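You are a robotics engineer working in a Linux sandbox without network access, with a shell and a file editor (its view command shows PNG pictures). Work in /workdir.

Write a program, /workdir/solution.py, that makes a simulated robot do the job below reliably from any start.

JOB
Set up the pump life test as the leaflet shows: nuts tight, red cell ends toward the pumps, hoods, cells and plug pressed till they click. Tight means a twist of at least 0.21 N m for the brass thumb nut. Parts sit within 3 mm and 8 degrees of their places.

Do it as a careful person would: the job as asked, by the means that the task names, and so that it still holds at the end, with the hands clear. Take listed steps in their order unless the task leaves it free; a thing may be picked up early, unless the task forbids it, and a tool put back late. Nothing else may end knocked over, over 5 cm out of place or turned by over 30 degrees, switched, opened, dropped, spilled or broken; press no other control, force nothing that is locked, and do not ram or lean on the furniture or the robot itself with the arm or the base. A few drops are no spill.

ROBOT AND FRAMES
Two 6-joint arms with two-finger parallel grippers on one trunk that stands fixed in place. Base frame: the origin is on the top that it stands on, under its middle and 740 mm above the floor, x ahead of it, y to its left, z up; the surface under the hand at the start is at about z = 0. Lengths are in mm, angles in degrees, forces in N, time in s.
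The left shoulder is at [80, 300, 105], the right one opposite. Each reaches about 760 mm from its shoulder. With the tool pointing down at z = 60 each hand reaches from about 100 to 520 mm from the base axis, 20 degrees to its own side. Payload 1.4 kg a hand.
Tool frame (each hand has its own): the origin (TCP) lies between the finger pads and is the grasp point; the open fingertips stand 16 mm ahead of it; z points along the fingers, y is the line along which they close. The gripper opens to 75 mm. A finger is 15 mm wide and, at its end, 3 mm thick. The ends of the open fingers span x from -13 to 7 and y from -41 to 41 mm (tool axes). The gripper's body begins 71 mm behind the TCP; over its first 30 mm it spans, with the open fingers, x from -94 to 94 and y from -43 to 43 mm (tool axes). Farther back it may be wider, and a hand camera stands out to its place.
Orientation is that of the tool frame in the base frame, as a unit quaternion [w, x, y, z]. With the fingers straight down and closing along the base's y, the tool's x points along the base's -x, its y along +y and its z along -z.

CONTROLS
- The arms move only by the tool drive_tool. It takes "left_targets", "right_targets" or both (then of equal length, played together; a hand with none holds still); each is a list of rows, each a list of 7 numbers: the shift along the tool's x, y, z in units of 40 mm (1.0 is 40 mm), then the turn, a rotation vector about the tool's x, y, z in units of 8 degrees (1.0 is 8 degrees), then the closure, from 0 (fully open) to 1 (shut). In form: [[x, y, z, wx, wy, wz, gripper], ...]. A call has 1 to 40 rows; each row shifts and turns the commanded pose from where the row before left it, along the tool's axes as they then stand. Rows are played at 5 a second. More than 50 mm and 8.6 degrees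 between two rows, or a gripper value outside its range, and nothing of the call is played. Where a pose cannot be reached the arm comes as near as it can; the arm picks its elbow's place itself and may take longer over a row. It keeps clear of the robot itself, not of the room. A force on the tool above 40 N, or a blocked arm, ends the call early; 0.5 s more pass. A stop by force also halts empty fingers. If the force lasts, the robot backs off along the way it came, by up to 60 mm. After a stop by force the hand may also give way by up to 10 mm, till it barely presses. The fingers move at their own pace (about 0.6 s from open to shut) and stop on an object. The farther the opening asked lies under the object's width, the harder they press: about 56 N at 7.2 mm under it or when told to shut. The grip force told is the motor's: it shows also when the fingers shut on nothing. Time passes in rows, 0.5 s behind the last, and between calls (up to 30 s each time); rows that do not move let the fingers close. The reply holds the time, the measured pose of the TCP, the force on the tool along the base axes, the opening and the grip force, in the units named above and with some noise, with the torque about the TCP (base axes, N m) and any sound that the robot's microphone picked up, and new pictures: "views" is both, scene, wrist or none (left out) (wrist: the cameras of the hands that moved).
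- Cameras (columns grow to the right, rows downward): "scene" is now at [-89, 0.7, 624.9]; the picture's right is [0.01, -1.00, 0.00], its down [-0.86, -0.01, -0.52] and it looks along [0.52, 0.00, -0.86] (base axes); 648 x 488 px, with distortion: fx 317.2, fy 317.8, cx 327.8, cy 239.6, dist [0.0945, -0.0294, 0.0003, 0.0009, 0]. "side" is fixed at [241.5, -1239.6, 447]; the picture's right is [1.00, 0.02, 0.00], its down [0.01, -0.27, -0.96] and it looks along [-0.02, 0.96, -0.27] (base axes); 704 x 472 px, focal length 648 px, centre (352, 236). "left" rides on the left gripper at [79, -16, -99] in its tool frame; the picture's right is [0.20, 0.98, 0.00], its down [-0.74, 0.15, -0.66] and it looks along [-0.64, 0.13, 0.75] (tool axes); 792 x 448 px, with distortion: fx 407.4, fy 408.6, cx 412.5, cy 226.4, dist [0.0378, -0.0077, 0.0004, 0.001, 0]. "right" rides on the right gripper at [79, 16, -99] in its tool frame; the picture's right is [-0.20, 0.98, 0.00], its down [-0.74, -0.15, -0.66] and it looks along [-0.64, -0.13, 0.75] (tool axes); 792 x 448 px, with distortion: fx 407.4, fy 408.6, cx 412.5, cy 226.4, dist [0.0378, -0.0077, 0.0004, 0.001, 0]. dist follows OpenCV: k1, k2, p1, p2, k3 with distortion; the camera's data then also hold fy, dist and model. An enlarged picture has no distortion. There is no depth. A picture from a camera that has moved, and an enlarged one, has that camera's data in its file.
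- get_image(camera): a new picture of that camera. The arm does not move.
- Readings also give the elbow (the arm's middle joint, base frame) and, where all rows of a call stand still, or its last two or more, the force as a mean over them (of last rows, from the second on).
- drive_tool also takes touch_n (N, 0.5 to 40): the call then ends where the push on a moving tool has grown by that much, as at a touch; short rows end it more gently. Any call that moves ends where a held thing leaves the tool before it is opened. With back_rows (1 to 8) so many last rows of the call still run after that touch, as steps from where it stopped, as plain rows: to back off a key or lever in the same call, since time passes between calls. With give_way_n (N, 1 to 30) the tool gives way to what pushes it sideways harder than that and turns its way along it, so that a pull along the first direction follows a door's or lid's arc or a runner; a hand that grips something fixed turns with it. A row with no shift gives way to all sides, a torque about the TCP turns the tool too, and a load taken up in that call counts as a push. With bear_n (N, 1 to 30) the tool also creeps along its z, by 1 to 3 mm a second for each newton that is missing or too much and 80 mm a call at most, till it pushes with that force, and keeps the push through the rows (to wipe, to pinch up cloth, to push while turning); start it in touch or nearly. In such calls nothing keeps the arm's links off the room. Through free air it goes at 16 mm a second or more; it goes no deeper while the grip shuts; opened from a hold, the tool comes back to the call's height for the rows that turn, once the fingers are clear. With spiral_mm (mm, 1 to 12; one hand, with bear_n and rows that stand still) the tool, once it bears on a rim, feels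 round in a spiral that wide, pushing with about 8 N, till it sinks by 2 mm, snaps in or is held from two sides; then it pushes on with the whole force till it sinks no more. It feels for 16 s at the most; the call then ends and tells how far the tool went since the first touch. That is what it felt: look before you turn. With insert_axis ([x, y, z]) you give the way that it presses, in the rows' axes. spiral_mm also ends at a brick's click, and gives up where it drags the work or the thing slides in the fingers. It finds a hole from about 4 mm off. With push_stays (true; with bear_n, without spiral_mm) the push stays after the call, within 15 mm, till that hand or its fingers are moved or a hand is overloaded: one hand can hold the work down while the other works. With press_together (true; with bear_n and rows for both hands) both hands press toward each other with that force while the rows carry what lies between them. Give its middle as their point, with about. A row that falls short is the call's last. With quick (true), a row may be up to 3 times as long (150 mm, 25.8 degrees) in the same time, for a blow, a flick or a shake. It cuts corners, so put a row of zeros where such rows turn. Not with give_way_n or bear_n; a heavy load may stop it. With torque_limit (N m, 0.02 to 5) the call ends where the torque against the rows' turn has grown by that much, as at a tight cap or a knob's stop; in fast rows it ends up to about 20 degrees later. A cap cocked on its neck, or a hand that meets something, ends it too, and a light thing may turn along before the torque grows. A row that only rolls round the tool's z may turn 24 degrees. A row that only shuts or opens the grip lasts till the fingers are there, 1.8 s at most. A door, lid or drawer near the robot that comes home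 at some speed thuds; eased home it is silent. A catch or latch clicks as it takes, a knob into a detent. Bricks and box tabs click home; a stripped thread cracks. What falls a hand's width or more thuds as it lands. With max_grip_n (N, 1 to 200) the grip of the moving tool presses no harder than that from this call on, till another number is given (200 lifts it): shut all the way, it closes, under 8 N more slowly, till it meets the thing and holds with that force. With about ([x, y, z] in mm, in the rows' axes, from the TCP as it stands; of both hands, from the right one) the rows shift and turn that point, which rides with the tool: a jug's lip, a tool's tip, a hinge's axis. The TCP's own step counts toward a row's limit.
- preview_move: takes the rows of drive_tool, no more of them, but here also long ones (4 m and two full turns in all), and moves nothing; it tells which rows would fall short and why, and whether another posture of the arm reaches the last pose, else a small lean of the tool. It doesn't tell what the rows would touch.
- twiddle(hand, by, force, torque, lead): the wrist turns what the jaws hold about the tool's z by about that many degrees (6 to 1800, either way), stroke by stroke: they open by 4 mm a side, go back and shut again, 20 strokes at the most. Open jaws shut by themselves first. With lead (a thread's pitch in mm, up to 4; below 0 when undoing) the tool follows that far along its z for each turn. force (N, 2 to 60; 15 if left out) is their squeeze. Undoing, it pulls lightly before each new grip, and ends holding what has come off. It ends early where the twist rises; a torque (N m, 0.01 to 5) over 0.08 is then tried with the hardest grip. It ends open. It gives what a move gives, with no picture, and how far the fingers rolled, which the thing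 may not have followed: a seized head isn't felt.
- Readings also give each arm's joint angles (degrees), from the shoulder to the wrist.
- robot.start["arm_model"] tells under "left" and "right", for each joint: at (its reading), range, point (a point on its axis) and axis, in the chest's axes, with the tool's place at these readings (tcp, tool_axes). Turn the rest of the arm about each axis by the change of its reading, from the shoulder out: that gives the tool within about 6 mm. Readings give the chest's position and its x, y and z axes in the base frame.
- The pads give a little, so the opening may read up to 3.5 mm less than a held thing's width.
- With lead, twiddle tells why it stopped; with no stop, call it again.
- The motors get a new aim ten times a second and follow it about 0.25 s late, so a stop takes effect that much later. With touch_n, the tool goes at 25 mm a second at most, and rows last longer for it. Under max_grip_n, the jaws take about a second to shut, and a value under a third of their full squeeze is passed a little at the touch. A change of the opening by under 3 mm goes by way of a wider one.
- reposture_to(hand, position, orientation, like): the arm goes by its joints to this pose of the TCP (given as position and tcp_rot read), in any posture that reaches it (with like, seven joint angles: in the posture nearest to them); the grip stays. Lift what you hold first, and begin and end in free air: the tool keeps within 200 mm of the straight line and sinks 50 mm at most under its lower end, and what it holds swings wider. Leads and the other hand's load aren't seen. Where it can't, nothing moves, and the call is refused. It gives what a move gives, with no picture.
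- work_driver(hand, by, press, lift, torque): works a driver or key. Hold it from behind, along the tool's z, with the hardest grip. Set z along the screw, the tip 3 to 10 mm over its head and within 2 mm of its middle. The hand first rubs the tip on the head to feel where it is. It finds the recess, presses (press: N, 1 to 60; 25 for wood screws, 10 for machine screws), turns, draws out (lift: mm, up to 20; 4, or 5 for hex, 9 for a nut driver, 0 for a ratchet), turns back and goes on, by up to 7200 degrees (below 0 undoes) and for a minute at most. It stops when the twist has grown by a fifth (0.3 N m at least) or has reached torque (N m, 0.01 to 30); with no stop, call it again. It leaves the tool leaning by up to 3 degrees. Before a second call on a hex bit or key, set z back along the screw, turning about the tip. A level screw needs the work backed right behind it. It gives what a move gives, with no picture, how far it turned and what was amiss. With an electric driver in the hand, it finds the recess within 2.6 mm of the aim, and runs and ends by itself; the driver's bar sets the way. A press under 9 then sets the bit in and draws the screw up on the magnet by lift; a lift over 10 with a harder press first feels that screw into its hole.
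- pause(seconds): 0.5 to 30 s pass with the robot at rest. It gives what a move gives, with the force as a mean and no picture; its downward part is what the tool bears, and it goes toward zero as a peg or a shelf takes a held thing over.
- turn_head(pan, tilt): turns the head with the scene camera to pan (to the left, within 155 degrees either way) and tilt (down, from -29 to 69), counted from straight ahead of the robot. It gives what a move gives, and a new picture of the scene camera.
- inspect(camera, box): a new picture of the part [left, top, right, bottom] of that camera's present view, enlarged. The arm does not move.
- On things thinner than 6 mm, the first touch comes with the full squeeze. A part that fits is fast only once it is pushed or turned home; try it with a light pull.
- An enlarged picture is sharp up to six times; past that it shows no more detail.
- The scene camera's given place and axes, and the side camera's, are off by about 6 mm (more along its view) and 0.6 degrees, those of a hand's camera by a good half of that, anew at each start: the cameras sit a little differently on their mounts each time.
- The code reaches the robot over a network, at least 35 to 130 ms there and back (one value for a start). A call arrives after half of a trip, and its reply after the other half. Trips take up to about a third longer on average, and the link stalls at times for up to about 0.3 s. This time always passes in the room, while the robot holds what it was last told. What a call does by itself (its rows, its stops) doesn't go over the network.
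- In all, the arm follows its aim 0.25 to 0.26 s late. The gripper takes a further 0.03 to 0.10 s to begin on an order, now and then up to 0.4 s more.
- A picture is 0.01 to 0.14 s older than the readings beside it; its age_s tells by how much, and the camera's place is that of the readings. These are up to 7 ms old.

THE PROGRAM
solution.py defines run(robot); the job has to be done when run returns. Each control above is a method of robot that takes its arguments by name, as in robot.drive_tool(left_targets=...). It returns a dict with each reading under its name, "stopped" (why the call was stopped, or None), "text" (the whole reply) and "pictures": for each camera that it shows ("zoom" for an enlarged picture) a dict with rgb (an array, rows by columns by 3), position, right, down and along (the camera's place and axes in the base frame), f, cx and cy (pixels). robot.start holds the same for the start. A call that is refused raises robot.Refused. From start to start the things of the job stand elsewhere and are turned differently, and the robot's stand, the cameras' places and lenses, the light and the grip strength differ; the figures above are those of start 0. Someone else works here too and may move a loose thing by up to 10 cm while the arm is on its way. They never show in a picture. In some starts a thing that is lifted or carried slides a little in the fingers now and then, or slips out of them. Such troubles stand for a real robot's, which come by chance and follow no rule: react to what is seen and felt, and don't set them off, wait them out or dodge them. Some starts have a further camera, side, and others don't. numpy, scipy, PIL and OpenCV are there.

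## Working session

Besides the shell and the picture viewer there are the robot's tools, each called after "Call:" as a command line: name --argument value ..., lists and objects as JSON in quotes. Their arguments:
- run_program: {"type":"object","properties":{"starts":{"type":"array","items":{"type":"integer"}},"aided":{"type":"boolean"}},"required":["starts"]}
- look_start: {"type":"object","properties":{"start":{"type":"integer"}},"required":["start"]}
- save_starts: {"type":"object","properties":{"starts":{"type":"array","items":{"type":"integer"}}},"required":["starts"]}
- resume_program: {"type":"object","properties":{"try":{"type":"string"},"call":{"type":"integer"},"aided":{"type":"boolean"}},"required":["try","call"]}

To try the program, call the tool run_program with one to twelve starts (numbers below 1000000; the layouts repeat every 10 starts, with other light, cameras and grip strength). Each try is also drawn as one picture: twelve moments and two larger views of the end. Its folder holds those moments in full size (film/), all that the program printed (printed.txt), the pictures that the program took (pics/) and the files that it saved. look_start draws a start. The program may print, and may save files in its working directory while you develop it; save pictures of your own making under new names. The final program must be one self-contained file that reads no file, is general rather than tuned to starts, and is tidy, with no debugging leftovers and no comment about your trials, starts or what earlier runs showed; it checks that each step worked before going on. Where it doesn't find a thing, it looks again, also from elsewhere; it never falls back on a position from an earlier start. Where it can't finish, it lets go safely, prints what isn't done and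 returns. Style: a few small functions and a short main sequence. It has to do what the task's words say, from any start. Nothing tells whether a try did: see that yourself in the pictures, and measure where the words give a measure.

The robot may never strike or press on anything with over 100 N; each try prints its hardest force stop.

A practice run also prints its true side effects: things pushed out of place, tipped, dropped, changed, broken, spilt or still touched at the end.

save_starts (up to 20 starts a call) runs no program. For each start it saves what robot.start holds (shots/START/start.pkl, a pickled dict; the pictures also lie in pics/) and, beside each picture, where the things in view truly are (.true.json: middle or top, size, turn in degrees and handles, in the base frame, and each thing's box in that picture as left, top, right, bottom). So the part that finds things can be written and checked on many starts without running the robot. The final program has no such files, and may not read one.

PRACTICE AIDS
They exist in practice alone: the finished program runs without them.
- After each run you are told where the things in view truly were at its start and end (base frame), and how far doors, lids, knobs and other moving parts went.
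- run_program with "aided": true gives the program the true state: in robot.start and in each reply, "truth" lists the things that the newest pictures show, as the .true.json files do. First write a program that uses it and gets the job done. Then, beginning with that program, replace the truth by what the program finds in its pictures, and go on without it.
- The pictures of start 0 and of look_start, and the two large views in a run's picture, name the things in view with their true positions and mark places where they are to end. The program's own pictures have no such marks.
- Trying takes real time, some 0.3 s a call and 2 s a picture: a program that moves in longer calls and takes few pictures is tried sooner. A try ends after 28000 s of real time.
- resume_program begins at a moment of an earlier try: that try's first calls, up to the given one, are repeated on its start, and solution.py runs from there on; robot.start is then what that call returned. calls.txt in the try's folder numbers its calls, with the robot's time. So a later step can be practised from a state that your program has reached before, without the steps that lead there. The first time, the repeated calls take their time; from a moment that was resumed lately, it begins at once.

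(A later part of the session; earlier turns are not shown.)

View /workdir/tmp/a.png

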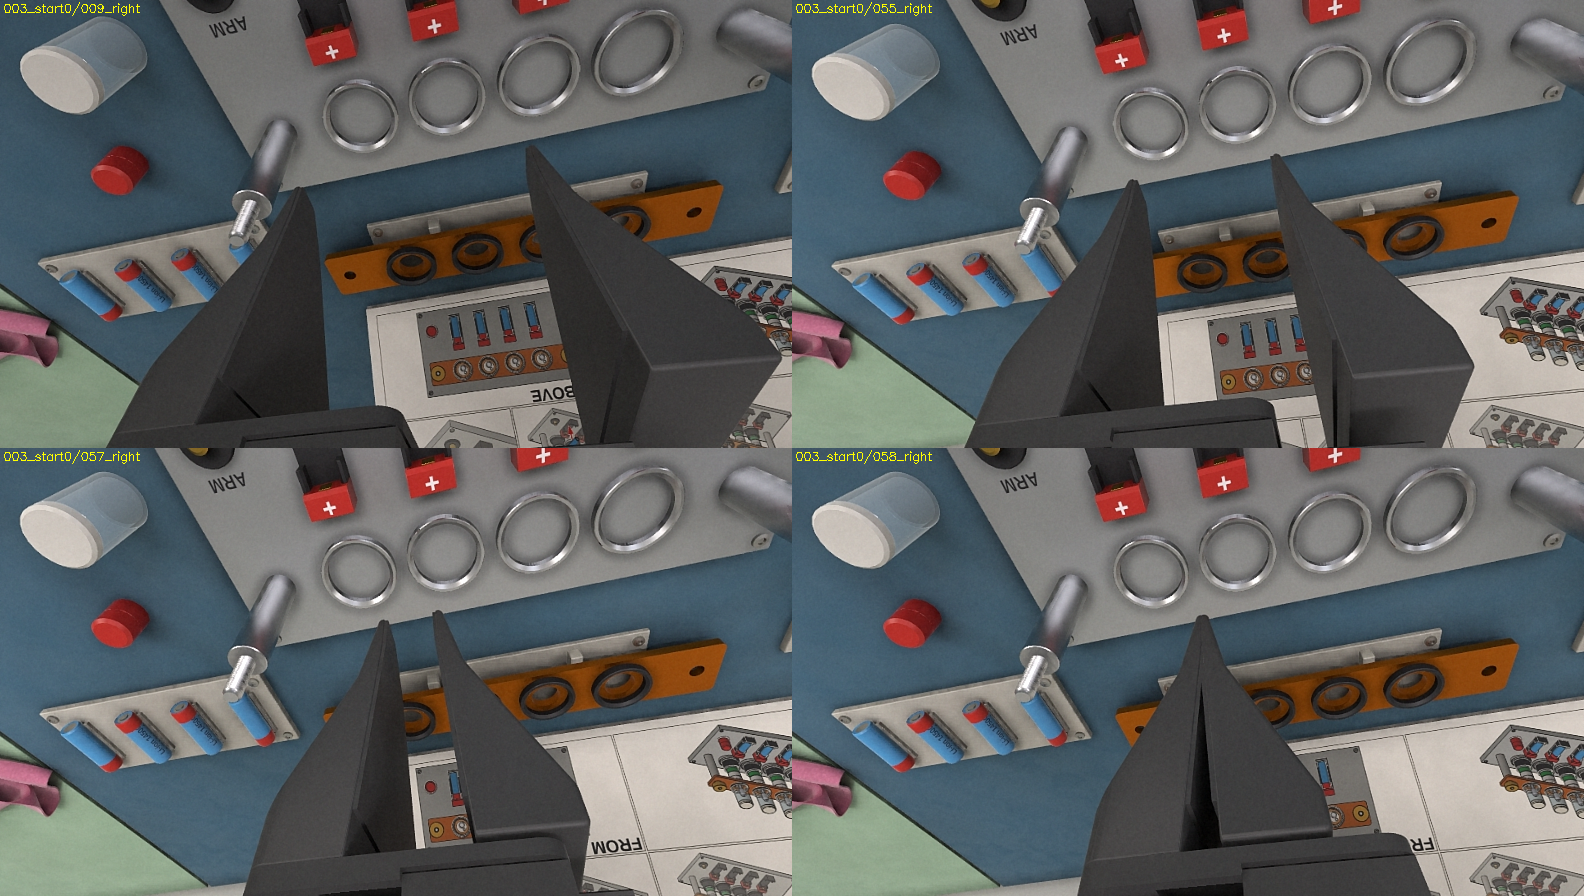

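View /workdir/tmp/b.png

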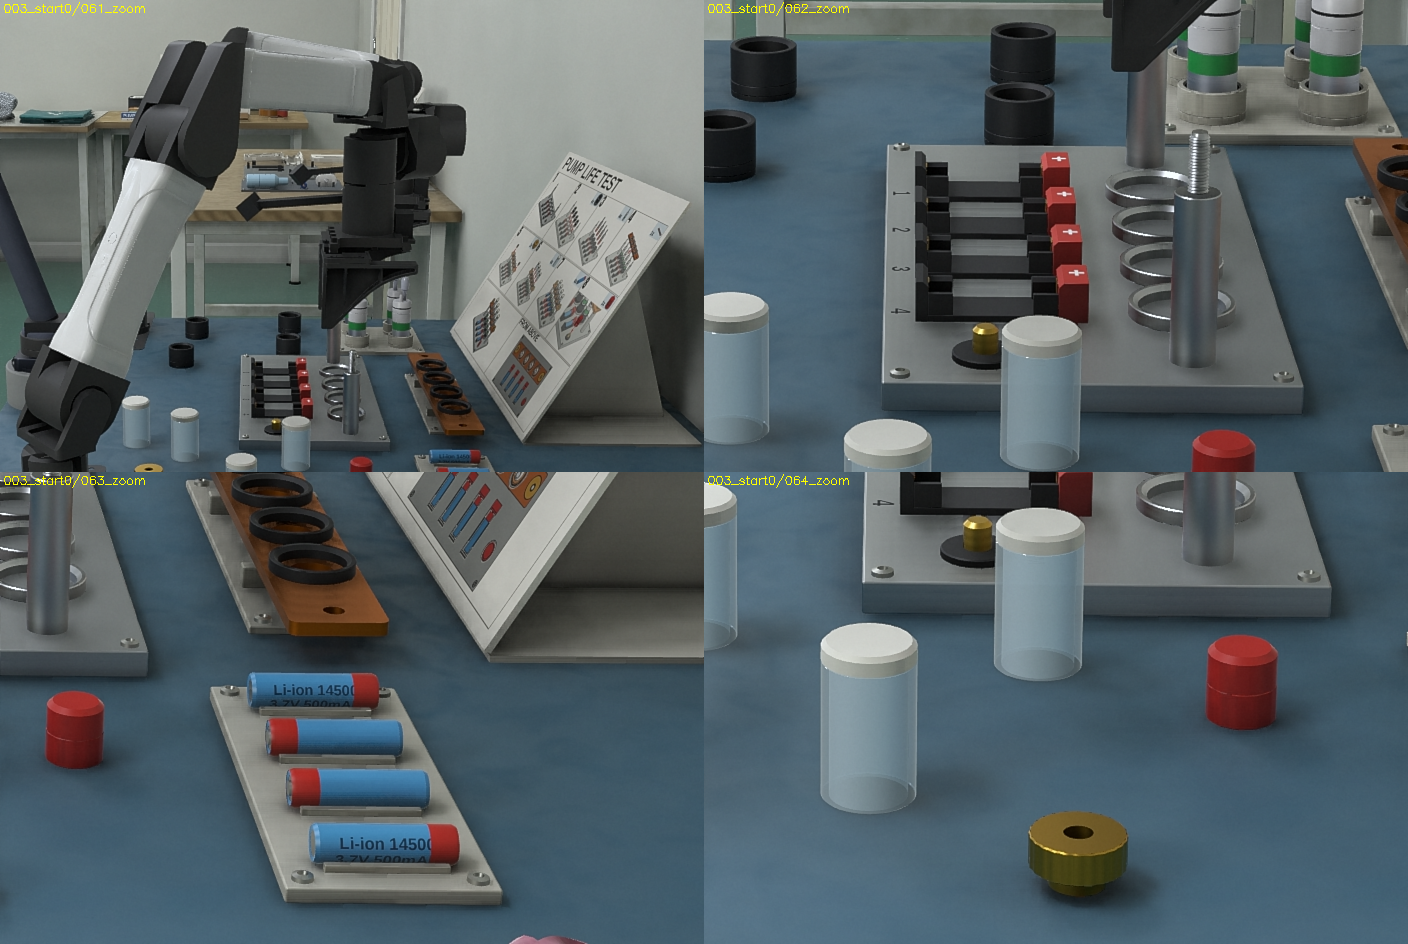

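```bash
cd /workdir; cat > tmp/x.py <<'E'
import pickle, numpy as np
from scipy.spatial.transform import Rotation as Rot
np.set_printoptions(precision=2, suppress=True, linewidth=200)
J=[0,1,3,4,5,6]
def chain(m,q):
    T=np.eye(4); out=[]
    for k,j in enumerate(J):
        a=np.array(m['axis'][j]); a/=np.linalg.norm(a); p=np.array(m['point'][j])
        out.append((T[:3,:3]@p+T[:3,3],T[:3,:3]@a))
        S=np.eye(4); S[:3,:3]=Rot.from_rotvec(a*np.radians(q[k]-m['at'][j])).as_matrix(); S[:3,3]=p-S[:3,:3]@p
        T=T@S
    M=np.eye(4); M[:3,:3]=np.array(m['tool_axes']).T; M[:3,3]=m['tcp']
    return T@M,out
for n in ('left','right'):
  A=[];B=[]
  for s in range(20):
    d=pickle.load(open(f'shots/{s}/start.pkl','rb'))
    T,o=chain(d['arm_model'][n],[0,0,90,90,90,0])
    A.append(T);B.append(np.array(o).reshape(6,6))
  print(np.mean(A,0),np.std(A,0)[:3,3]);print(np.mean(B,0))
L=pickle.load(open('runs/003_start0/log.pkl','rb'))
for r in L[::8]:
    T,_=chain(L[0]['arm_model']['right'],np.array(r['right_joint angles'])[J])
    print(T[:3,3]+[0,0,105]-r['right_position'])
E
python3 tmp/x.py
```

```text
[[ -1.    -0.    -0.   280.97]
 [ -0.     1.     0.   300.01]
 [  0.     0.    -1.    83.74]
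 [  0.     0.     0.     1.  ]] [0.03 0.02 0.03]
[[ 60.   300.   -40.9    0.     0.    -1.  ]
 [ 80.   299.97  -0.     0.     1.     0.  ]
 [ 79.99 299.98 264.05   0.     1.    -0.  ]
 [324.98 299.97 324.04   0.     1.    -0.  ]
 [364.47 299.99 250.03   1.    -0.     0.  ]
 [324.97 300.   214.74   0.    -0.     1.  ]]
[[  -1.      0.     -0.    280.98]
 [  -0.      1.      0.   -300.03]
 [   0.     -0.     -1.     83.72]
 [   0.      0.      0.      1.  ]] [0.03 0.02 0.02]
[[  60.   -300.    -40.9     0.      0.      1.  ]
 [  80.   -299.97   -0.      0.      1.      0.  ]
 [  79.99 -299.98  264.03    0.      1.     -0.  ]
 [ 324.99 -299.98  324.02    0.      1.     -0.  ]
 [ 364.49 -300.01  250.02   -1.      0.      0.  ]
 [ 324.98 -300.    214.73   -0.      0.     -1.  ]]
[ 0.35  0.22 -0.34]
[-0.16 -0.26 -0.07]
[ 0.01 -0.43  0.25]
[-0.33 -0.23  0.3 ]
[-0.14  0.44  0.14]
[ 0.22 -0.44 -0.24]
[-0.19  0.2   0.48]
```

```bash
cd /workdir; mkdir -p exp; cat > exp/kin0.py <<'E'
import pickle, time, os
import numpy as np
from scipy.spatial.transform import Rotation as Rot
np.set_printoptions(precision=2, suppress=True, linewidth=200)
DOWN=np.diag([-1.,1,-1])
def ori(yaw=0,lean=0,side=0):
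    return Rot.from_euler('ZYX',[yaw,-lean,side],degrees=True).as_matrix()@DOWN
POINTS=np.array([[60,0,0],[80,0,105],[80,0,369],[325,0,429],[325,0,355],[325,0,355.]])
AXES=np.array([[0,0,1],[0,1,0],[0,1,0],[0,1,0],[1,0,0],[0,0,1.]])
LIM=np.array([[-148,148],[-88,118],[-88,85],[-178,-2],[-88,88],[-118,118.]])
def pose(p,R=np.eye(3)):
    T=np.eye(4); T[:3,:3]=R; T[:3,3]=p; return T
def fk(q,y0,full=False):
    T=pose([0,y0,0]); o=[]
    for p,a,v in zip(POINTS,AXES,q):
        o.append((T[:3,:3]@p+T[:3,3],T[:3,:3]@a))
        R=Rot.from_rotvec(a*np.radians(v)).as_matrix(); T=T@pose(p-R@p,R)
    T=T@pose([281,0,188.7],DOWN)
    return (T,o) if full else T
def ik(T,y0):
    W=T[:3,3]+T[:3,:3]@[-44,0,-166.3]-[60,y0,105]
    q1=np.arctan2(W[1],W[0])
    th,q5,q6=Rot.from_matrix(Rot.from_rotvec([0,0,-q1]).as_matrix()@T[:3,:3]@DOWN).as_euler('YXZ')
    r=np.hypot(W[0],W[1])-20+74*np.sin(th); h=W[2]+74*np.cos(th)
    a,b,d=264,np.hypot(245,60),np.hypot(r,h)
    c1=(a*a+d*d-b*b)/(2*a*d); c2=(a*a+b*b-d*d)/(2*a*b)
    if abs(c1)>1 or abs(c2)>1: return np.full(6,999.)
    q2=np.arctan2(r,h)-np.arccos(c1); q3=np.pi-np.arccos(c2)-np.arctan2(245,60)
    return np.degrees([q1,q2,q3,th-q2-q3,q5,q6])
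def margin(T,y0):
    q=ik(T,y0); return min((q-LIM[:,0]).min(),(LIM[:,1]-q).min())
E
cat > tmp/x.py <<'E'
import sys; sys.path.insert(0,'exp')
from kin0 import *
T=pose([328.6,-49,131.9],ori(0,-1)); q=ik(T,-300); print(q, fk(q,-300)-T)
for p in ([335,125],[335,75],[335,0],[335,-125],[285,170],[285,-75],[470,0],[470,45],[450,-290],[390,-275],[340,-265],[250,-250],[150,-250],[120,-200],[100,-50]):
    for yaw in (0,45,90):
        s=''
        for lean in (-15,0,10,20,30,45):
            zs=[z for z in range(0,400,5) if margin(pose([*p,z],ori(yaw,lean)),-300)>0]
            s+=f" L{lean}:{(zs[0],zs[-1]) if zs else None}"
        print(p,yaw,s)
E
python3 tmp/x.py
```

```text
[ 38.5   30.77 -26.03  -3.96   0.62 -38.5 ] [[ 0.  0. -0.  0.]
 [-0.  0.  0. -0.]
 [ 0.  0.  0.  0.]
 [ 0.  0.  0.  0.]]
[335, 125] 0  L-15:None L0:None L10:(0, 30) L20:(0, 85) L30:(0, 125) L45:(0, 190)
[335, 125] 45  L-15:None L0:None L10:(0, 25) L20:(0, 120) L30:(0, 190) L45:(0, 280)
[335, 125] 90  L-15:None L0:None L10:(0, 30) L20:(0, 110) L30:(0, 175) L45:(0, 255)
[335, 75] 0  L-15:None L0:(0, 50) L10:(0, 100) L20:(0, 145) L30:(0, 180) L45:(0, 240)
[335, 75] 45  L-15:None L0:(0, 20) L10:(0, 110) L20:(0, 175) L30:(0, 235) L45:(0, 315)
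[335, 75] 90  L-15:None L0:(0, 35) L10:(0, 105) L20:(0, 160) L30:(0, 215) L45:(0, 285)
[335, 0] 0  L-15:(0, 40) L0:(0, 115) L10:(0, 155) L20:(0, 195) L30:(0, 235) L45:(0, 290)
[335, 0] 45  L-15:None L0:(0, 105) L10:(0, 165) L20:(0, 225) L30:(0, 275) L45:(0, 350)
[335, 0] 90  L-15:(0, 30) L0:(0, 115) L10:(0, 160) L20:(0, 200) L30:(0, 240) L45:(0, 305)
[335, -125] 0  L-15:(0, 95) L0:(0, 160) L10:(0, 200) L20:(0, 240) L30:(0, 280) L45:(0, 345)
[335, -125] 45  L-15:(0, 80) L0:(0, 155) L10:(0, 205) L20:(0, 250) L30:(0, 300) L45:(0, 370)
[335, -125] 90  L-15:(0, 120) L0:(0, 165) L10:(0, 190) L20:(0, 210) L30:(0, 235) L45:(0, 265)
[285, 170] 0  L-15:None L0:None L10:None L20:(0, 40) L30:(0, 80) L45:(0, 135)
[285, 170] 45  L-15:None L0:None L10:None L20:(0, 90) L30:(0, 165) L45:(0, 260)
[285, 170] 90  L-15:None L0:None L10:None L20:(0, 85) L30:(0, 160) L45:(0, 250)
[285, -75] 0  L-15:(0, 110) L0:(0, 165) L10:(0, 195) L20:(0, 230) L30:(0, 260) L45:(0, 310)
[285, -75] 45  L-15:(0, 85) L0:(0, 160) L10:(0, 205) L20:(0, 255) L30:(0, 305) L45:(0, 375)
[285, -75] 90  L-15:(0, 110) L0:(0, 165) L10:(0, 195) L20:(0, 230) L30:(0, 260) L45:(0, 310)
[470, 0] 0  L-15:None L0:None L10:(0, 25) L20:(0, 105) L30:(0, 165) L45:(0, 245)
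[470, 0] 45  L-15:None L0:None L10:(0, 20) L20:(0, 120) L30:(0, 190) L45:(0, 280)
[470, 0] 90  L-15:None L0:None L10:(0, 25) L20:(0, 85) L30:(0, 135) L45:(0, 200)
[470, 45] 0  L-15:None L0:None L10:None L20:(0, 40) L30:(0, 115) L45:(0, 205)
[470, 45] 45  L-15:None L0:None L10:None L20:(0, 65) L30:(0, 150) L45:(0, 255)
[470, 45] 90  L-15:None L0:None L10:None L20:(0, 25) L30:(0, 90) L45:(0, 175)
[450, -290] 0  L-15:(0, 10) L0:(0, 120) L10:(0, 175) L20:(0, 230) L30:(0, 285) L45:(0, 360)
[450, -290] 45  L-15:(0, 50) L0:(0, 125) L10:(0, 170) L20:(0, 210) L30:(0, 250) L45:(0, 310)
[450, -290] 90  L-15:(0, 140) L0:(0, 145) L10:(0, 145) L20:(0, 140) L30:(0, 135) L45:(0, 110)
[390, -275] 0  L-15:(0, 75) L0:(0, 155) L10:(0, 205) L20:(0, 250) L30:(0, 300) L45:(0, 375)
[390, -275] 45  L-15:(0, 100) L0:(0, 160) L10:(0, 195) L20:(0, 230) L30:(0, 270) L45:(0, 325)
[390, -275] 90  L-15:(0, 160) L0:(0, 170) L10:(0, 170) L20:(0, 170) L30:(0, 160) L45:(0, 140)
[340, -265] 0  L-15:(0, 105) L0:(0, 170) L10:(0, 215) L20:(0, 260) L30:(0, 305) L45:(0, 375)
[340, -265] 45  L-15:(0, 120) L0:(0, 175) L10:(0, 205) L20:(0, 240) L30:(0, 275) L45:(0, 330)
[340, -265] 90  L-15:(0, 165) L0:(0, 175) L10:(0, 180) L20:(0, 180) L30:(0, 170) L45:(0, 150)
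[250, -250] 0  L-15:(0, 130) L0:(0, 175) L10:(0, 210) L20:(0, 245) L30:(0, 280) L45:(0, 345)
[250, -250] 45  L-15:(0, 135) L0:(0, 175) L10:(0, 205) L20:(0, 235) L30:(0, 265) L45:(0, 310)
[250, -250] 90  L-15:(0, 155) L0:(0, 170) L10:(0, 180) L20:(0, 180) L30:(0, 170) L45:(0, 140)
[150, -250] 0  L-15:(0, 125) L0:(0, 145) L10:(0, 165) L20:(0, 180) L30:(0, 185) L45:(0, 100)
[150, -250] 45  L-15:(0, 125) L0:(0, 150) L10:(0, 170) L20:(0, 190) L30:(0, 215) L45:(0, 160)
[150, -250] 90  L-15:(0, 125) L0:(0, 140) L10:(0, 145) L20:(0, 140) L30:(0, 115) L45:None
[120, -200] 0  L-15:(0, 130) L0:(0, 145) L10:(0, 155) L20:(0, 155) L30:(0, 140) L45:(0, 90)
[120, -200] 45  L-15:(0, 125) L0:(0, 155) L10:(0, 175) L20:(0, 200) L30:(0, 230) L45:(0, 250)
[120, -200] 90  L-15:(0, 130) L0:(0, 155) L10:(0, 170) L20:(0, 190) L30:(0, 200) L45:(0, 150)
[100, -50] 0  L-15:(0, 165) L0:(0, 180) L10:(0, 180) L20:(0, 180) L30:(0, 175) L45:(0, 150)
[100, -50] 45  L-15:(0, 130) L0:(0, 175) L10:(0, 210) L20:(0, 240) L30:(0, 275) L45:(0, 325)
[100, -50] 90  L-15:(0, 120) L0:(0, 175) L10:(0, 215) L20:(0, 255) L30:(0, 300) L45:(0, 370)
```

```bash
cd /workdir; ls . exp tools runs; free -g
```

```text
.:
exp
pics
runs
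shots
solution.py
start0
tmp
tools

exp:
kin0.py

runs:
001_start0
003_start0

tools:
mont.py
               total        used        free      shared  buff/cache   available
Mem:               3           0           3           0           0           3
Swap:              0           0           0
```

```bash
cd /workdir; cat > exp/arm0.py <<'E'
LOG=[]
class Arm:
    def __init__(s,robot,name):
        s.r=robot; s.n=name; s.y0=300 if name=='left' else -300; s.C=None; s.read(robot.start); s.C=s.T.copy(); s.g=0
    def read(s,r):
        s.last=r; q=r[s.n+'_tcp_rot']; s.T=pose(r[s.n+'_position'],Rot.from_quat(q[1:]+q[:1]).as_matrix())
        e={k:v for k,v in r.items() if k!='pictures'}; e['arm']=s.n; e['C']=s.C; e['T']=s.T; e['pics']=list(r['pictures']); LOG.append(e)
    def play(s,Ts,**kw):
        rows=[]
        for T in Ts:
            D=np.linalg.inv(s.C)@T; s.C=T
            rows.append([float(x) for x in [*(D[:3,3]/40),*(Rot.from_matrix(D[:3,:3]).as_rotvec(degrees=True)/8),s.g]])
        t=time.time()
        r=s.r.drive_tool(**{s.n+'_targets':rows},**kw); s.read(r)
        extra=[k for k in r if 'reach' in k or 'sound' in k]
        print(s.n,'t',r['time_s'],'cmd',s.C[:3,3],'err',s.T[:3,3]-s.C[:3,3],'qerr',ik(s.T,s.y0)-ik(s.C,s.y0),'F',r[s.n+'_ft_force'],r['stopped'],[r[k] for k in extra],'real %.1f'%(time.time()-t))
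        return r
    def goq(s,q,hold=0,**kw):
        q0=ik(s.C,s.y0)
        for n in range(1,38):
            Ts=[fk(q0+(q-q0)*k/n,s.y0) for k in range(n+1)]
            Ds=[np.linalg.inv(a)@b for a,b in zip(Ts,Ts[1:])]
            if max(np.linalg.norm(D[:3,3]) for D in Ds)<35 and max(Rot.from_matrix(D[:3,:3]).magnitude() for D in Ds)<0.13: break
        return s.play(Ts[1:]+[Ts[-1]]*hold,**kw)
    def go(s,T,**kw): return s.goq(ik(T,s.y0),**kw)
E
cat exp/kin0.py exp/arm0.py > solution.py; cat >> solution.py <<'E'
def lowest(T):
    P=np.array([[0,41,16],[0,-41,16],[94,30,-85],[94,-30,-85],[-94,43,-71],[-94,-43,-71]])
    return (P@T[:3,:3].T+T[:3,3])[:,2].min()
def run(robot):
    rng=np.random.default_rng(1)
    for b in ([260,180,340,240],[325,180,405,240],[260,215,340,275],[325,215,405,275],[272,150,352,210],[320,150,400,210],[190,150,280,220],[395,160,475,220]):
        robot.inspect(camera='scene',box=b)
    for name in ('right','left'):
        a=Arm(robot,name); sg=1 if name=='right' else -1
        a.go(pose([396,-295*sg,148],ori(0,0)))
        a.go(pose([330,-250*sg,190],ori(10*sg,20)))
        if name=='right':
            q0=ik(a.C,a.y0)
            print('steps')
            for d in (1,-1):
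                for k in range(8): a.goq(ik(a.C,a.y0)+0.15*d)
            for d in (3,-3,-3,3): a.goq(ik(a.C,a.y0)+d*np.array([1,1,-1,1,1,1]),hold=2)
            print('dither')
            for k in range(8):
                q=q0+rng.uniform(-3,3,6); a.goq(q)
                amp=np.linspace(1,0,9)[:, None]*(0.8 if k<4 else 1.5)*(-1)**np.arange(9)[:,None]*np.array([1,1,-1,1,1,1])
                a.play([fk(q+d,a.y0) for d in amp])
        print('views')
        n=0
        while n<26:
            R=ori(sg*rng.uniform(-35,85),rng.uniform(-8,32),rng.uniform(-12,12))
            z=rng.uniform(135,190); at=np.array([rng.uniform(280,350),rng.uniform(-70,70),12])
            c=R@[79,16*sg,-99]; d=R@[-0.45,-0.1*sg,0.88]
            cam=at-d*(at[2]-z-c[2])/d[2]
            T=pose(cam-c,R)
            if margin(T,a.y0)<3: continue
            q0,q=ik(a.C,a.y0),ik(T,a.y0)
            if min(lowest(fk(q0+(q-q0)*t,a.y0)) for t in np.linspace(0,1,12))<122 or T[0,3]<190: continue
            a.go(T,hold=3,views='wrist'); n+=1
        a.go(pose([330,-250*sg,190],ori(10*sg,20)),hold=3,views='wrist')
        a.go(pose([330,-330*sg,160],ori(10*sg,0)),hold=3,views='wrist')
    pickle.dump(LOG,open('log.pkl','wb'))
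E
```

```text
(no output)
```

Call:
run_program --starts '[0,8,16]'

```text
start 0: the program ran to its end; ended at 193 s after 104 calls; force stops 0; side effects: none; picture: runs/004_start0/film.png
truly, at the start (base frame, mm): clamp bar middle [470.0, -3.0, 20.0], turned -89.0 degrees; contact socket middle [166.0, 268.0, 13.0], turned -88.0 degrees; green-banded pump middle [390.0, 275.0, 55.0], turned -90.0 degrees; contact socket middle [151.0, 137.0, 13.0], turned -119.0 degrees; green-banded pump middle [450.0, 275.0, 55.0], turned -20.0 degrees; contact socket middle [300.0, 299.0, 13.0], turned -96.0 degrees; green-banded pump middle [390.0, 215.0, 55.0], turned 50.0 degrees; contact socket middle [294.0, 186.0, 13.0], turned -80.0 degrees; green-banded pump middle [450.0, 215.0, 55.0], turned 120.0 degrees; blue battery cell middle [450.0, -198.0, 13.0], turned -90.0 degrees; mist hood middle [119.0, -139.0, 25.0], turned -59.0 degrees; blue battery cell middle [450.0, -244.0, 13.0], turned 90.0 degrees; mist hood middle [174.0, -175.0, 25.0], turned -73.0 degrees; blue battery cell middle [450.0, -290.0, 13.0], turned 90.0 degrees; mist hood middle [288.0, -196.0, 25.0], turned -112.0 degrees; blue battery cell middle [450.0, -336.0, 13.0], turned -90.0 degrees
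truly, at the end (base frame, mm): clamp bar middle [470.0, -3.0, 20.0], turned -89.0 degrees; contact socket middle [166.0, 268.0, 13.0], turned -88.0 degrees; green-banded pump middle [390.0, 275.0, 55.0], turned -90.0 degrees; contact socket middle [151.0, 137.0, 13.0], turned -119.0 degrees; green-banded pump middle [450.0, 275.0, 55.0], turned -20.0 degrees; contact socket middle [300.0, 299.0, 13.0], turned -96.0 degrees; green-banded pump middle [390.0, 215.0, 55.0], turned 50.0 degrees; contact socket middle [294.0, 186.0, 13.0], turned -80.0 degrees; green-banded pump middle [450.0, 215.0, 55.0], turned 120.0 degrees; blue battery cell middle [450.0, -198.0, 13.0], turned -90.0 degrees; mist hood middle [119.0, -139.0, 25.0], turned -59.0 degrees; blue battery cell middle [450.0, -244.0, 13.0], turned 90.0 degrees; mist hood middle [174.0, -175.0, 25.0], turned -73.0 degrees; blue battery cell middle [450.0, -290.0, 13.0], turned 90.0 degrees; mist hood middle [288.0, -196.0, 25.0], turned -112.0 degrees; blue battery cell middle [450.0, -336.0, 13.0], turned -90.0 degrees
22] qerr [-0.48 -1.18  1.5  -0.85  0.65  0.3 ] F [-2.9, 3.6, -2.1] None [] real 2.3
left t 151.8 cmd [238.85  64.84 138.94] err [-0.05 -0.24 -0.44] qerr [ 0.29  0.69 -0.67  0.67 -0.65 -0.33] F [1.2, -2.4, 1.5] None [] real 1.8
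left t 153.8 cmd [233.48  72.15 171.57] err [-0.68 -1.15 -0.27] qerr [-0.52  0.38 -0.35  0.26  0.61  0.52] F [0.8, -1.4, 1.6] None [] real 1.8
left t 155.9 cmd [211.63 123.15 143.59] err [-0.83 -0.75 -0.09] qerr [-0.19  0.39 -0.31  0.29 -0.22 -0.39] F [0.5, -0.9, 1.0] None [] real 2.1
left t 158.1 cmd [252.9    5.27 187.78] err [0.9  3.43 0.62] qerr [ 0.19 -1.02  1.14 -0.66  0.51 -0.36] F [-2.1, 3.8, -2.7] None [] real 2.1
left t 161.4 cmd [264.52 110.9  174.03] err [-0.32 -0.2   0.07] qerr [-0.3   0.71 -0.8   0.84  0.45  0.3 ] F [1.4, -2.6, 0.9] None [] real 2.0
left t 165.1 cmd [209.51 -83.93 145.6 ] err [-0.51  0.73  2.4 ] qerr [ 0.13 -0.48  0.18 -0.04 -0.4  -0.08] F [0.3, 2.5, -2.4] None [] real 2.2
left t 167.3 cmd [201.92  22.04 186.  ] err [-0.32 -1.04 -0.9 ] qerr [-0.21  0.66 -0.56  0.48  0.17  0.21] F [0.2, -2.2, 1.4] None [] real 1.8
left t 170.2 cmd [208.39   8.8  153.27] err [ 1.11 -1.3   4.53] qerr [ 0.38 -0.72 -0.16 -0.52 -0.55 -0.52] F [0.5, 0.9, 0.8] None [] real 1.7
left t 174.1 cmd [198.73 153.99 156.64] err [-0.53  0.71  1.76] qerr [-0.11  0.1  -0.51  0.61  0.18  0.19] F [-0.7, -1.8, 1.4] None [] real 2.2
left t 176.1 cmd [224.97  62.67 177.98] err [ 1.03  2.63 -1.28] qerr [ 0.26 -0.71  1.06 -0.69  0.36  0.24] F [-1.0, 2.4, -1.4] None [] real 1.5
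left t 178.2 cmd [224.97 174.03 187.45] err [-0.07  0.47  1.25] qerr [-0.41  0.46 -0.67  0.64  0.66  0.21] F [0.8, -1.8, 2.1] None [] real 1.5
left t 181.2 cmd [261.55  66.6  150.68] err [-2.85  3.1  -1.38] qerr [ 0.06 -0.59  0.84  0.13 -0.05 -0.05] F [-1.0, 2.5, -1.1] None [] real 2.1
left t 183.1 cmd [207.11 118.09 147.51] err [-0.81  0.51  0.19] qerr [-0.05  0.11 -0.21  0.4  -0.1  -0.2 ] F [1.4, -0.6, 2.0] None [] real 1.6
left t 185.1 cmd [291.51  32.61 155.44] err [-2.31  1.59  0.46] qerr [-0.28 -1.08  1.27 -0.65  0.54  0.41] F [-2.8, 2.0, -2.0] None [] real 1.7
left t 187.6 cmd [224.32 -19.65 165.63] err [ 0.98 -0.75 -2.53] qerr [ 0.34  1.01 -0.76  0.53 -0.62 -0.47] F [1.4, -1.8, 1.8] None [] real 1.9
left t 190.8 cmd [330. 250. 190.] err [ 0.3 -0.8  0.5] qerr [-0.37  0.48 -0.61  0.51  0.46  0.39] F [1.8, -0.7, 2.4] None [] real 2.2
left t 192.7 cmd [330. 330. 160.] err [-2.5 -0.5  1.4] qerr [-0.19 -0.88  0.66 -0.17  0.29  0.32] F [-2.3, -0.1, -1.1] None [] real 1.5

start 8: the program ran to its end; ended at 188 s after 104 calls; force stops 0; side effects: none; picture: runs/004_start8/film.png
truly, at the start (base frame, mm): clamp bar middle [470.0, -5.0, 20.0], turned -90.0 degrees; contact socket middle [150.0, 264.0, 13.0], turned -109.0 degrees; green-banded pump middle [390.0, 275.0, 55.0], turned -90.0 degrees; contact socket middle [219.0, 189.0, 13.0], turned -82.0 degrees; green-banded pump middle [450.0, 275.0, 55.0], turned -20.0 degrees; contact socket middle [293.0, 276.0, 13.0], turned -98.0 degrees; green-banded pump middle [390.0, 215.0, 55.0], turned 50.0 degrees; contact socket middle [321.0, 211.0, 13.0], turned -77.0 degrees; green-banded pump middle [450.0, 215.0, 55.0], turned 120.0 degrees; blue battery cell middle [450.0, -198.0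, 13.0], turned -90.0 degrees; mist hood middle [198.0, -207.0, 25.0], turned -117.0 degrees; blue battery cell middle [450.0, -244.0, 13.0], turned 90.0 degrees; mist hood middle [345.0, -325.0, 25.0], turned -62.0 degrees; blue battery cell middle [450.0, -290.0, 13.0], turned 90.0 degrees; mist hood middle [272.0, -223.0, 25.0], turned -97.0 degrees; blue battery cell middle [450.0, -336.0, 13.0], turned -90.0 degrees
truly, at the end (base frame, mm): clamp bar middle [470.0, -5.0, 20.0], turned -90.0 degrees; contact socket middle [150.0, 264.0, 13.0], turned -109.0 degrees; green-banded pump middle [390.0, 275.0, 55.0], turned -90.0 degrees; contact socket middle [219.0, 189.0, 13.0], turned -82.0 degrees; green-banded pump middle [450.0, 275.0, 55.0], turned -20.0 degrees; contact socket middle [293.0, 276.0, 13.0], turned -98.0 degrees; green-banded pump middle [390.0, 215.0, 55.0], turned 50.0 degrees; contact socket middle [321.0, 211.0, 13.0], turned -77.0 degrees; green-banded pump middle [450.0, 215.0, 55.0], turned 120.0 degrees; blue battery cell middle [450.0, -198.0, 13.0], turned -90.0 degrees; mist hood middle [198.0, -207.0, 25.0], turned -117.0 degrees; blue battery cell middle [450.0, -244.0, 13.0], turned 90.0 degrees; mist hood middle [345.0, -325.0, 25.0], turned -62.0 degrees; blue battery cell middle [450.0, -290.0, 13.0], turned 90.0 degrees; mist hood middle [272.0, -223.0, 25.0], turned -97.0 degrees; blue battery cell middle [450.0, -336.0, 13.0], turned -90.0 degrees
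1.42] qerr [-0.24 -0.61  0.6  -0.2   0.52  0.47] F [-1.8, 2.5, -1.4] None [] real 2.0
left t 148.1 cmd [238.85  64.84 138.94] err [ 0.05 -1.24 -0.24] qerr [ 0.09  0.35 -0.32  0.1  -0.42 -0.09] F [1.0, -1.4, 0.3] None [] real 1.9
left t 150.2 cmd [233.48  72.15 171.57] err [-0.38 -0.55 -0.37] qerr [-0.45  0.35 -0.31  0.3   0.7   0.53] F [0.9, -1.6, 0.3] None [] real 1.7
left t 152.2 cmd [211.63 123.15 143.59] err [-1.73 -1.85  0.71] qerr [-0.43  0.19 -0.29  0.2  -0.3  -0.14] F [0.6, -2.3, 1.5] None [] real 2.3
left t 154.4 cmd [252.9    5.27 187.78] err [-0.    2.43  0.62] qerr [ 0.02 -0.51  0.47 -0.1   0.41 -0.41] F [-0.9, 3.2, -2.1] None [] real 1.8
left t 157.6 cmd [264.52 110.9  174.03] err [-0.32 -0.2  -0.33] qerr [-0.3   0.57 -0.57  0.59  0.5   0.57] F [0.4, -1.9, 2.2] None [] real 2.2
left t 161.2 cmd [209.51 -83.93 145.6 ] err [1.69 1.53 0.7 ] qerr [ 0.4  -0.78  1.04 -0.89 -0.28 -0.63] F [-1.5, 3.7, -1.6] None [] real 2.3
left t 163.4 cmd [201.92  22.04 186.  ] err [ 0.48 -1.04 -2.3 ] qerr [-0.21  0.6  -0.17  0.1   0.46  0.4 ] F [-0.3, -2.6, 1.3] None [] real 1.6
left t 166.2 cmd [208.39   8.8  153.27] err [0.11 0.9  0.53] qerr [ 0.22 -0.38  0.31 -0.27 -0.26 -0.49] F [-0.9, 2.9, -1.1] None [] real 2.0
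left t 170.1 cmd [198.73 153.99 156.64] err [-0.13  0.11  1.76] qerr [ 0.    0.22 -0.56  0.5  -0.01  0.03] F [0.9, -1.8, 1.0] None [] real 2.1
left t 172.1 cmd [224.97  62.67 177.98] err [0.53 3.63 1.32] qerr [ 0.09 -1.04  0.84 -0.36  0.77  0.6 ] F [-0.8, 1.6, -1.2] None [] real 1.7
left t 174.1 cmd [224.97 174.03 187.45] err [-0.57 -0.03  0.75] qerr [-0.4   0.18 -0.34  0.32  0.46  0.46] F [-0.2, -1.0, 1.8] None [] real 1.5
left t 177.1 cmd [261.55  66.6  150.68] err [-2.85  4.3  -2.58] qerr [ 0.14 -0.95  1.48 -0.34  0.01 -0.38] F [-1.8, 2.7, -2.6] None [] real 2.3
left t 178.9 cmd [207.11 118.09 147.51] err [ 1.39 -1.79 -0.21] qerr [ 0.29  0.57 -0.29 -0.25 -0.51 -0.47] F [1.7, -0.6, 1.0] None [] real 1.6
left t 180.9 cmd [291.51  32.61 155.44] err [-3.21  3.39 -1.14] qerr [-0.21 -1.56  2.25 -1.11  0.64  0.44] F [-3.1, 2.1, -2.6] None [] real 1.7
left t 183.3 cmd [224.32 -19.65 165.63] err [ 1.98 -2.85 -2.03] qerr [ 0.32  0.88 -0.62 -0.15 -0.6  -0.4 ] F [0.8, -0.7, 0.6] None [] real 1.8
left t 186.6 cmd [330. 250. 190.] err [ 2.6 -0.2 -0.6] qerr [-0.3   0.8  -0.61  0.11  0.67  0.29] F [2.8, -0.6, 1.5] None [] real 2.0
left t 188.4 cmd [330. 330. 160.] err [-0.3  0.8  0.3] qerr [ 0.08 -0.39  0.33 -0.32  0.17  0.05] F [-2.5, -1.3, -2.4] None [] real 1.6

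start 16: the program ran to its end; ended at 189 s after 104 calls; force stops 0; side effects: none; picture: runs/004_start16/film.png
truly, at the start (base frame, mm): clamp bar middle [470.0, -5.0, 20.0], turned -90.0 degrees; contact socket middle [165.0, 239.0, 13.0], turned -95.0 degrees; green-banded pump middle [390.0, 275.0, 55.0], turned -90.0 degrees; contact socket middle [115.0, 79.0, 13.0], turned -99.0 degrees; green-banded pump middle [450.0, 275.0, 55.0], turned -20.0 degrees; contact socket middle [234.0, 282.0, 13.0], turned -62.0 degrees; green-banded pump middle [390.0, 215.0, 55.0], turned 50.0 degrees; contact socket middle [260.0, 195.0, 13.0], turned -126.0 degrees; green-banded pump middle [450.0, 215.0, 55.0], turned 120.0 degrees; blue battery cell middle [450.0, -198.0, 13.0], turned -90.0 degrees; mist hood middle [163.0, -139.0, 25.0], turned -107.0 degrees; blue battery cell middle [450.0, -244.0, 13.0], turned 90.0 degrees; mist hood middle [119.0, -206.0, 25.0], turned -96.0 degrees; blue battery cell middle [450.0, -305.0, 13.0], turned 90.0 degrees; mist hood middle [238.0, -231.0, 25.0], turned -85.0 degrees; blue battery cell middle [450.0, -336.0, 13.0], turned -90.0 degrees
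truly, at the end (base frame, mm): clamp bar middle [470.0, -5.0, 20.0], turned -90.0 degrees; contact socket middle [165.0, 239.0, 13.0], turned -95.0 degrees; green-banded pump middle [390.0, 275.0, 55.0], turned -90.0 degrees; contact socket middle [115.0, 79.0, 13.0], turned -99.0 degrees; green-banded pump middle [450.0, 275.0, 55.0], turned -20.0 degrees; contact socket middle [234.0, 282.0, 13.0], turned -62.0 degrees; green-banded pump middle [390.0, 215.0, 55.0], turned 50.0 degrees; contact socket middle [260.0, 195.0, 13.0], turned -126.0 degrees; green-banded pump middle [450.0, 215.0, 55.0], turned 120.0 degrees; blue battery cell middle [450.0, -198.0, 13.0], turned -90.0 degrees; mist hood middle [163.0, -139.0, 25.0], turned -107.0 degrees; blue battery cell middle [450.0, -244.0, 13.0], turned 90.0 degrees; mist hood middle [119.0, -206.0, 25.0], turned -96.0 degrees; blue battery cell middle [450.0, -305.0, 13.0], turned 90.0 degrees; mist hood middle [238.0, -231.0, 25.0], turned -85.0 degrees; blue battery cell middle [450.0, -336.0, 13.0], turned -90.0 degrees
  2.72] qerr [-0.19 -1.    0.85 -0.72  0.42  0.45] F [-3.4, 4.0, -1.3] None [] real 2.2
left t 148.6 cmd [238.85  64.84 138.94] err [ 0.05 -1.64  0.26] qerr [ 0.1   0.73 -0.85  0.56 -0.57 -0.32] F [0.9, -2.3, 1.4] None [] real 1.8
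left t 150.7 cmd [233.48  72.15 171.57] err [-0.68  0.15  0.13] qerr [-0.26  0.14 -0.23  0.35  0.45  0.56] F [0.3, -0.9, 1.1] None [] real 1.7
left t 152.7 cmd [211.63 123.15 143.59] err [-1.73 -2.15  1.21] qerr [-0.3   0.5  -0.64  0.5  -0.53 -0.07] F [0.7, -0.9, 1.8] None [] real 1.7
left t 154.9 cmd [252.9    5.27 187.78] err [1.7  2.23 0.92] qerr [ 0.28 -0.74  0.73 -0.64  0.25 -0.54] F [-1.3, 3.4, -2.7] None [] real 2.1
left t 158.1 cmd [264.52 110.9  174.03] err [-0.22 -0.6   0.27] qerr [-0.36  0.56 -0.67  0.61  0.47  0.33] F [1.5, -1.3, 1.6] None [] real 2.1
left t 161.7 cmd [209.51 -83.93 145.6 ] err [-0.11  2.43  2.3 ] qerr [ 0.36 -1.1   1.12 -0.67 -0.63 -0.68] F [-1.5, 4.1, -2.0] None [] real 2.3
left t 163.9 cmd [201.92  22.04 186.  ] err [-0.72 -1.64 -0.1 ] qerr [-0.47  0.73 -0.82  0.67  0.53  0.65] F [0.1, -2.7, 2.2] None [] real 1.6
left t 166.8 cmd [208.39   8.8  153.27] err [ 0.21 -1.8   5.43] qerr [ 0.2  -0.75 -0.32 -0.37 -0.55 -0.35] F [0.7, 0.4, 1.3] None [] real 1.8
left t 170.6 cmd [198.73 153.99 156.64] err [ 0.37 -0.09  1.66] qerr [-0.25  0.44 -0.63  0.48  0.46  0.27] F [0.4, -0.5, 1.7] None [] real 2.4
left t 172.6 cmd [224.97  62.67 177.98] err [ 1.13 -0.07  0.32] qerr [ 0.08 -0.47  0.48 -0.72  0.33  0.57] F [-0.8, 2.7, -1.6] None [] real 1.5
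left t 174.6 cmd [224.97 174.03 187.45] err [0.13 1.27 1.85] qerr [-0.01  0.34 -0.72  0.71  0.43  0.23] F [0.3, -0.7, 1.2] None [] real 1.6
left t 177.6 cmd [261.55  66.6  150.68] err [-3.55  3.2  -1.68] qerr [ 0.18 -0.53  0.86  0.22 -0.54 -0.57] F [-2.3, 2.7, -1.9] None [] real 1.9
left t 179.4 cmd [207.11 118.09 147.51] err [-0.71  0.11  0.69] qerr [ 0.04  0.2  -0.37  0.45 -0.29 -0.26] F [1.1, -0.7, 1.6] None [] real 1.6
left t 181.4 cmd [291.51  32.61 155.44] err [-1.91 -0.81  2.16] qerr [-0.48 -0.96  0.74 -0.67  0.5   0.5 ] F [-1.5, 2.0, -2.1] None [] real 1.6
left t 183.9 cmd [224.32 -19.65 165.63] err [-0.82  0.65 -1.03] qerr [ 0.05  0.14  0.02  0.24 -0.25 -0.03] F [1.3, -2.6, 0.6] None [] real 1.8
left t 187.1 cmd [330. 250. 190.] err [ 1.3 -1.   2. ] qerr [-0.21  0.87 -1.31  0.92  0.19  0.4 ] F [0.8, -1.5, 1.2] None [] real 2.1
left t 188.9 cmd [330. 330. 160.] err [-2.3 -0.6  0.9] qerr [-0.11 -0.93  0.81 -0.36  0.16  0.47] F [-3.1, 0.1, -2.4] None [] real 1.5
```

```bash
cd /workdir; ls runs; head -50 runs/*4_start0/printed.txt | cut -d' ' -f3- | sed 's/cmd \[[^]]*\]//'
```

```text
001_start0
003_start0
004_start0
004_start16
004_start8
1.9  err [-0.7  0.7 -6.3] qerr [-0.03  0.51  0.87 -0.48  0.35  0.15] F [-0.7, 0.4, -1.9] None [] real 0.5
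3.3  err [ 0.3 -0.6 -0.6] qerr [-0.4   0.41 -0.29  0.31  0.46  0.1 ] F [2.8, -1.4, 2.6] None [] real 0.7
steps
4.2  err [ 0.05 -0.56 -0.39] qerr [-0.3   0.06  0.02  0.02  0.28 -0.07] F [2.1, -1.0, 1.4] None [] real 0.4
5.0  err [ 0.82 -0.01  1.12] qerr [-0.12  0.01 -0.23 -0.01  0.09 -0.19] F [1.3, -0.8, 1.1] None [] real 0.4
5.8  err [ 1.29 -0.86  1.51] qerr [-0.26 -0.11 -0.18 -0.16 -0.05 -0.35] F [0.2, -0.1, 0.6] None [] real 0.4
6.7  err [ 2.08 -1.19  2.28] qerr [-0.36 -0.14 -0.31 -0.24 -0.02 -0.24] F [-0.3, -0.5, 1.0] None [] real 0.8
7.5  err [ 2.88 -1.83  3.35] qerr [-0.44 -0.36 -0.31 -0.47 -0.16 -0.23] F [0.9, 0.1, -0.3] None [] real 0.4
8.3  err [ 3.09 -1.45  3.1 ] qerr [-0.37 -0.32 -0.29 -0.53 -0.16 -0.27] F [0.7, -1.0, 0.8] None [] real 0.4
9.2  err [ 3.11 -1.27  3.64] qerr [-0.26 -0.37 -0.37 -0.49 -0.31 -0.34] F [1.4, -0.3, 2.0] None [] real 0.5
10.0  err [ 3.73 -1.58  3.87] qerr [-0.35 -0.35 -0.43 -0.56 -0.28 -0.23] F [0.8, -0.4, 0.7] None [] real 0.4
10.8  err [ 2.61 -0.87  2.44] qerr [-0.16 -0.2  -0.29 -0.4  -0.28 -0.22] F [-0.4, -0.3, 0.3] None [] real 0.4
11.7  err [ 1.39 -0.45  0.9 ] qerr [-0.1   0.01 -0.18 -0.16 -0.1  -0.09] F [1.0, -0.5, 0.2] None [] real 0.5
12.5  err [ 0.48 -0.03 -0.55] qerr [-0.05  0.19 -0.05 -0.01  0.08  0.15] F [0.3, 0.0, -0.9] None [] real 0.8
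13.3  err [-0.52  0.01 -1.82] qerr [-0.08  0.12  0.27 -0.05  0.22  0.24] F [-0.2, 0.0, -1.5] None [] real 0.4
14.2  err [-1.41  0.84 -3.19] qerr [0.07 0.32 0.36 0.12 0.38 0.4 ] F [0.7, 1.2, 0.1] None [] real 0.5
15.0  err [-1.48  1.49 -4.08] qerr [ 0.21  0.28  0.59 -0.07  0.32  0.24] F [2.0, 0.0, 0.2] None [] real 0.4
15.8  err [-2.15  2.44 -4.79] qerr [0.37 0.44 0.57 0.11 0.46 0.39] F [-1.0, 1.1, -1.0] None [] real 0.4
16.7  err [-2.6  1.9 -5.7] qerr [0.18 0.58 0.6  0.27 0.65 0.53] F [0.0, 0.5, 0.4] None [] real 0.4
18.1  err [-0.9  -2.55 -1.34] qerr [-0.34 -0.39  0.67 -0.28 -0.25 -0.14] F [-0.3, -0.3, -1.1] None [] real 0.9
19.6  err [-0.6  2.4 -0.3] qerr [ 0.42  0.47 -0.43  0.52  0.28  0.48] F [1.9, 0.6, 0.8] None [] real 0.7
21.0  err [0.21 2.19 0.35] qerr [ 0.34  0.53 -0.62  0.54  0.29  0.41] F [1.8, -0.6, 0.3] None [] real 0.6
22.4  err [-0.6 -2.6 -2.2] qerr [-0.42 -0.65  1.14 -0.82 -0.31 -0.55] F [-2.1, 0.8, -2.4] None [] real 0.6
dither
23.2  err [-1.04 -0.42 -0.31] qerr [-0.16 -0.48  0.55 -0.31  0.18 -0.03] F [-3.2, -0.3, -3.1] None [] real 0.7
25.8  err [ 0.36  0.68 -1.01] qerr [ 0.15  0.15  0.08 -0.12 -0.09 -0.19] F [-0.1, -0.2, -1.3] None [] real 1.0
26.8  err [-0.57 -2.36 -0.44] qerr [-0.19  0.17 -0.15  0.44 -0.55 -0.48] F [1.1, -0.5, 1.3] None [] real 0.5
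29.2  err [ 0.13  0.74 -0.24] qerr [ 0.19  0.22 -0.17  0.13 -0.12 -0.13] F [-0.1, 0.7, 0.1] None [] real 1.1
30.1  err [-1.39  2.55 -1.67] qerr [ 0.16 -0.53  0.89 -0.62  0.79  0.43] F [-1.0, -0.3, -0.4] None [] real 0.8
32.5  err [-0.49  0.55 -1.17] qerr [ 0.08  0.11  0.12  0.04  0.06 -0.08] F [-0.2, -0.3, 0.7] None [] real 1.1
33.4  err [ 0.28  0.93 -0.5 ] qerr [ 0.41  0.32 -0.2   0.16 -0.48 -0.44] F [2.6, 0.2, 2.2] None [] real 0.4
35.8  err [-0.22  0.23 -0.3 ] qerr [ 0.04  0.18 -0.13  0.21  0.01 -0.05] F [0.8, 0.4, 0.4] None [] real 1.0
36.6  err [-3.39 -0.78 -1.13] qerr [-0.14 -0.44  0.59  0.23  0.25  0.02] F [0.3, -0.9, -1.4] None [] real 0.8
39.1  err [-0.09  0.52 -0.03] qerr [ 0.08 -0.06  0.08 -0.08  0.06  0.08] F [-0.7, 0.1, -0.6] None [] real 1.1
40.0  err [ 3.3   1.45 -1.04] qerr [ 0.38  0.81 -0.45 -0.21 -0.31  0.01] F [2.0, 1.2, 1.9] None [] real 0.5
42.4  err [0.1  0.35 0.56] qerr [ 0.1  -0.03 -0.09  0.01 -0.07 -0.1 ] F [0.3, -0.2, 0.7] None [] real 1.4
43.3  err [-4.39 -0.08 -1.29] qerr [ 0.29 -0.64  0.79  0.24 -0.26  0.19] F [-2.4, 1.1, -3.3] None [] real 0.7
45.7  err [-0.79 -0.38 -1.29] qerr [-0.05 -0.02  0.27 -0.    0.02  0.12] F [-1.0, -0.1, -0.7] None [] real 1.1
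46.5  err [ 4.84 -0.1   0.85] qerr [-0.38  0.76 -0.8  -0.27  0.38  0.45] F [2.8, -1.2, 1.5] None [] real 0.6
49.0  err [0.54 0.3  0.45] qerr [-0.04 -0.03 -0.05 -0.11  0.14  0.04] F [-0.4, 0.8, 1.4] None [] real 1.0
views
51.8  err [ 1.57 -1.88  0.39] qerr [-0.22  0.31 -0.4   0.21 -0.66 -0.79] F [2.0, 0.4, 1.8] None [] real 2.6
53.5  err [-1.16 -0.2  -0.8 ] qerr [-0.1  -0.45  0.67 -0.46  0.24 -0.4 ] F [-2.2, -0.8, -2.2] None [] real 1.7
55.9  err [ 0.65 -0.    0.72] qerr [-0.33  0.45 -0.53  0.41  0.44  0.59] F [0.8, 0.6, 1.1] None [] real 2.2
58.6  err [-1.   -0.27  0.24] qerr [ 0.37 -0.36  0.3  -0.21 -0.67 -0.5 ] F [-3.1, -0.3, -1.6] None [] real 2.3
61.2  err [ 0.59  1.78 -0.26] qerr [-0.26  0.48 -0.44  0.01  0.63  0.5 ] F [1.0, 1.2, 0.5] None [] real 1.8
63.5  err [-1.51 -0.26 -0.48] qerr [ 0.44 -0.56  0.82 -0.55 -0.53 -0.45] F [-1.1, -1.9, -1.5] None [] real 1.9
66.0  err [ 0.99  0.2  -2.19] qerr [-0.34  0.44 -0.05 -0.04  0.49  0.33] F [1.8, 2.0, 1.2] None [] real 1.8
67.8  err [-0.19  3.8  -1.58] qerr [ 0.21  0.31  0.03 -0.67  0.26 -0.34] F [0.6, 2.0, 0.2] None [] real 1.7
69.9  err [-0.91  0.64  0.48] qerr [ 0.37  0.11 -0.24  0.24 -0.4  -0.67] F [1.2, 1.3, 0.7] None [] real 1.9
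```

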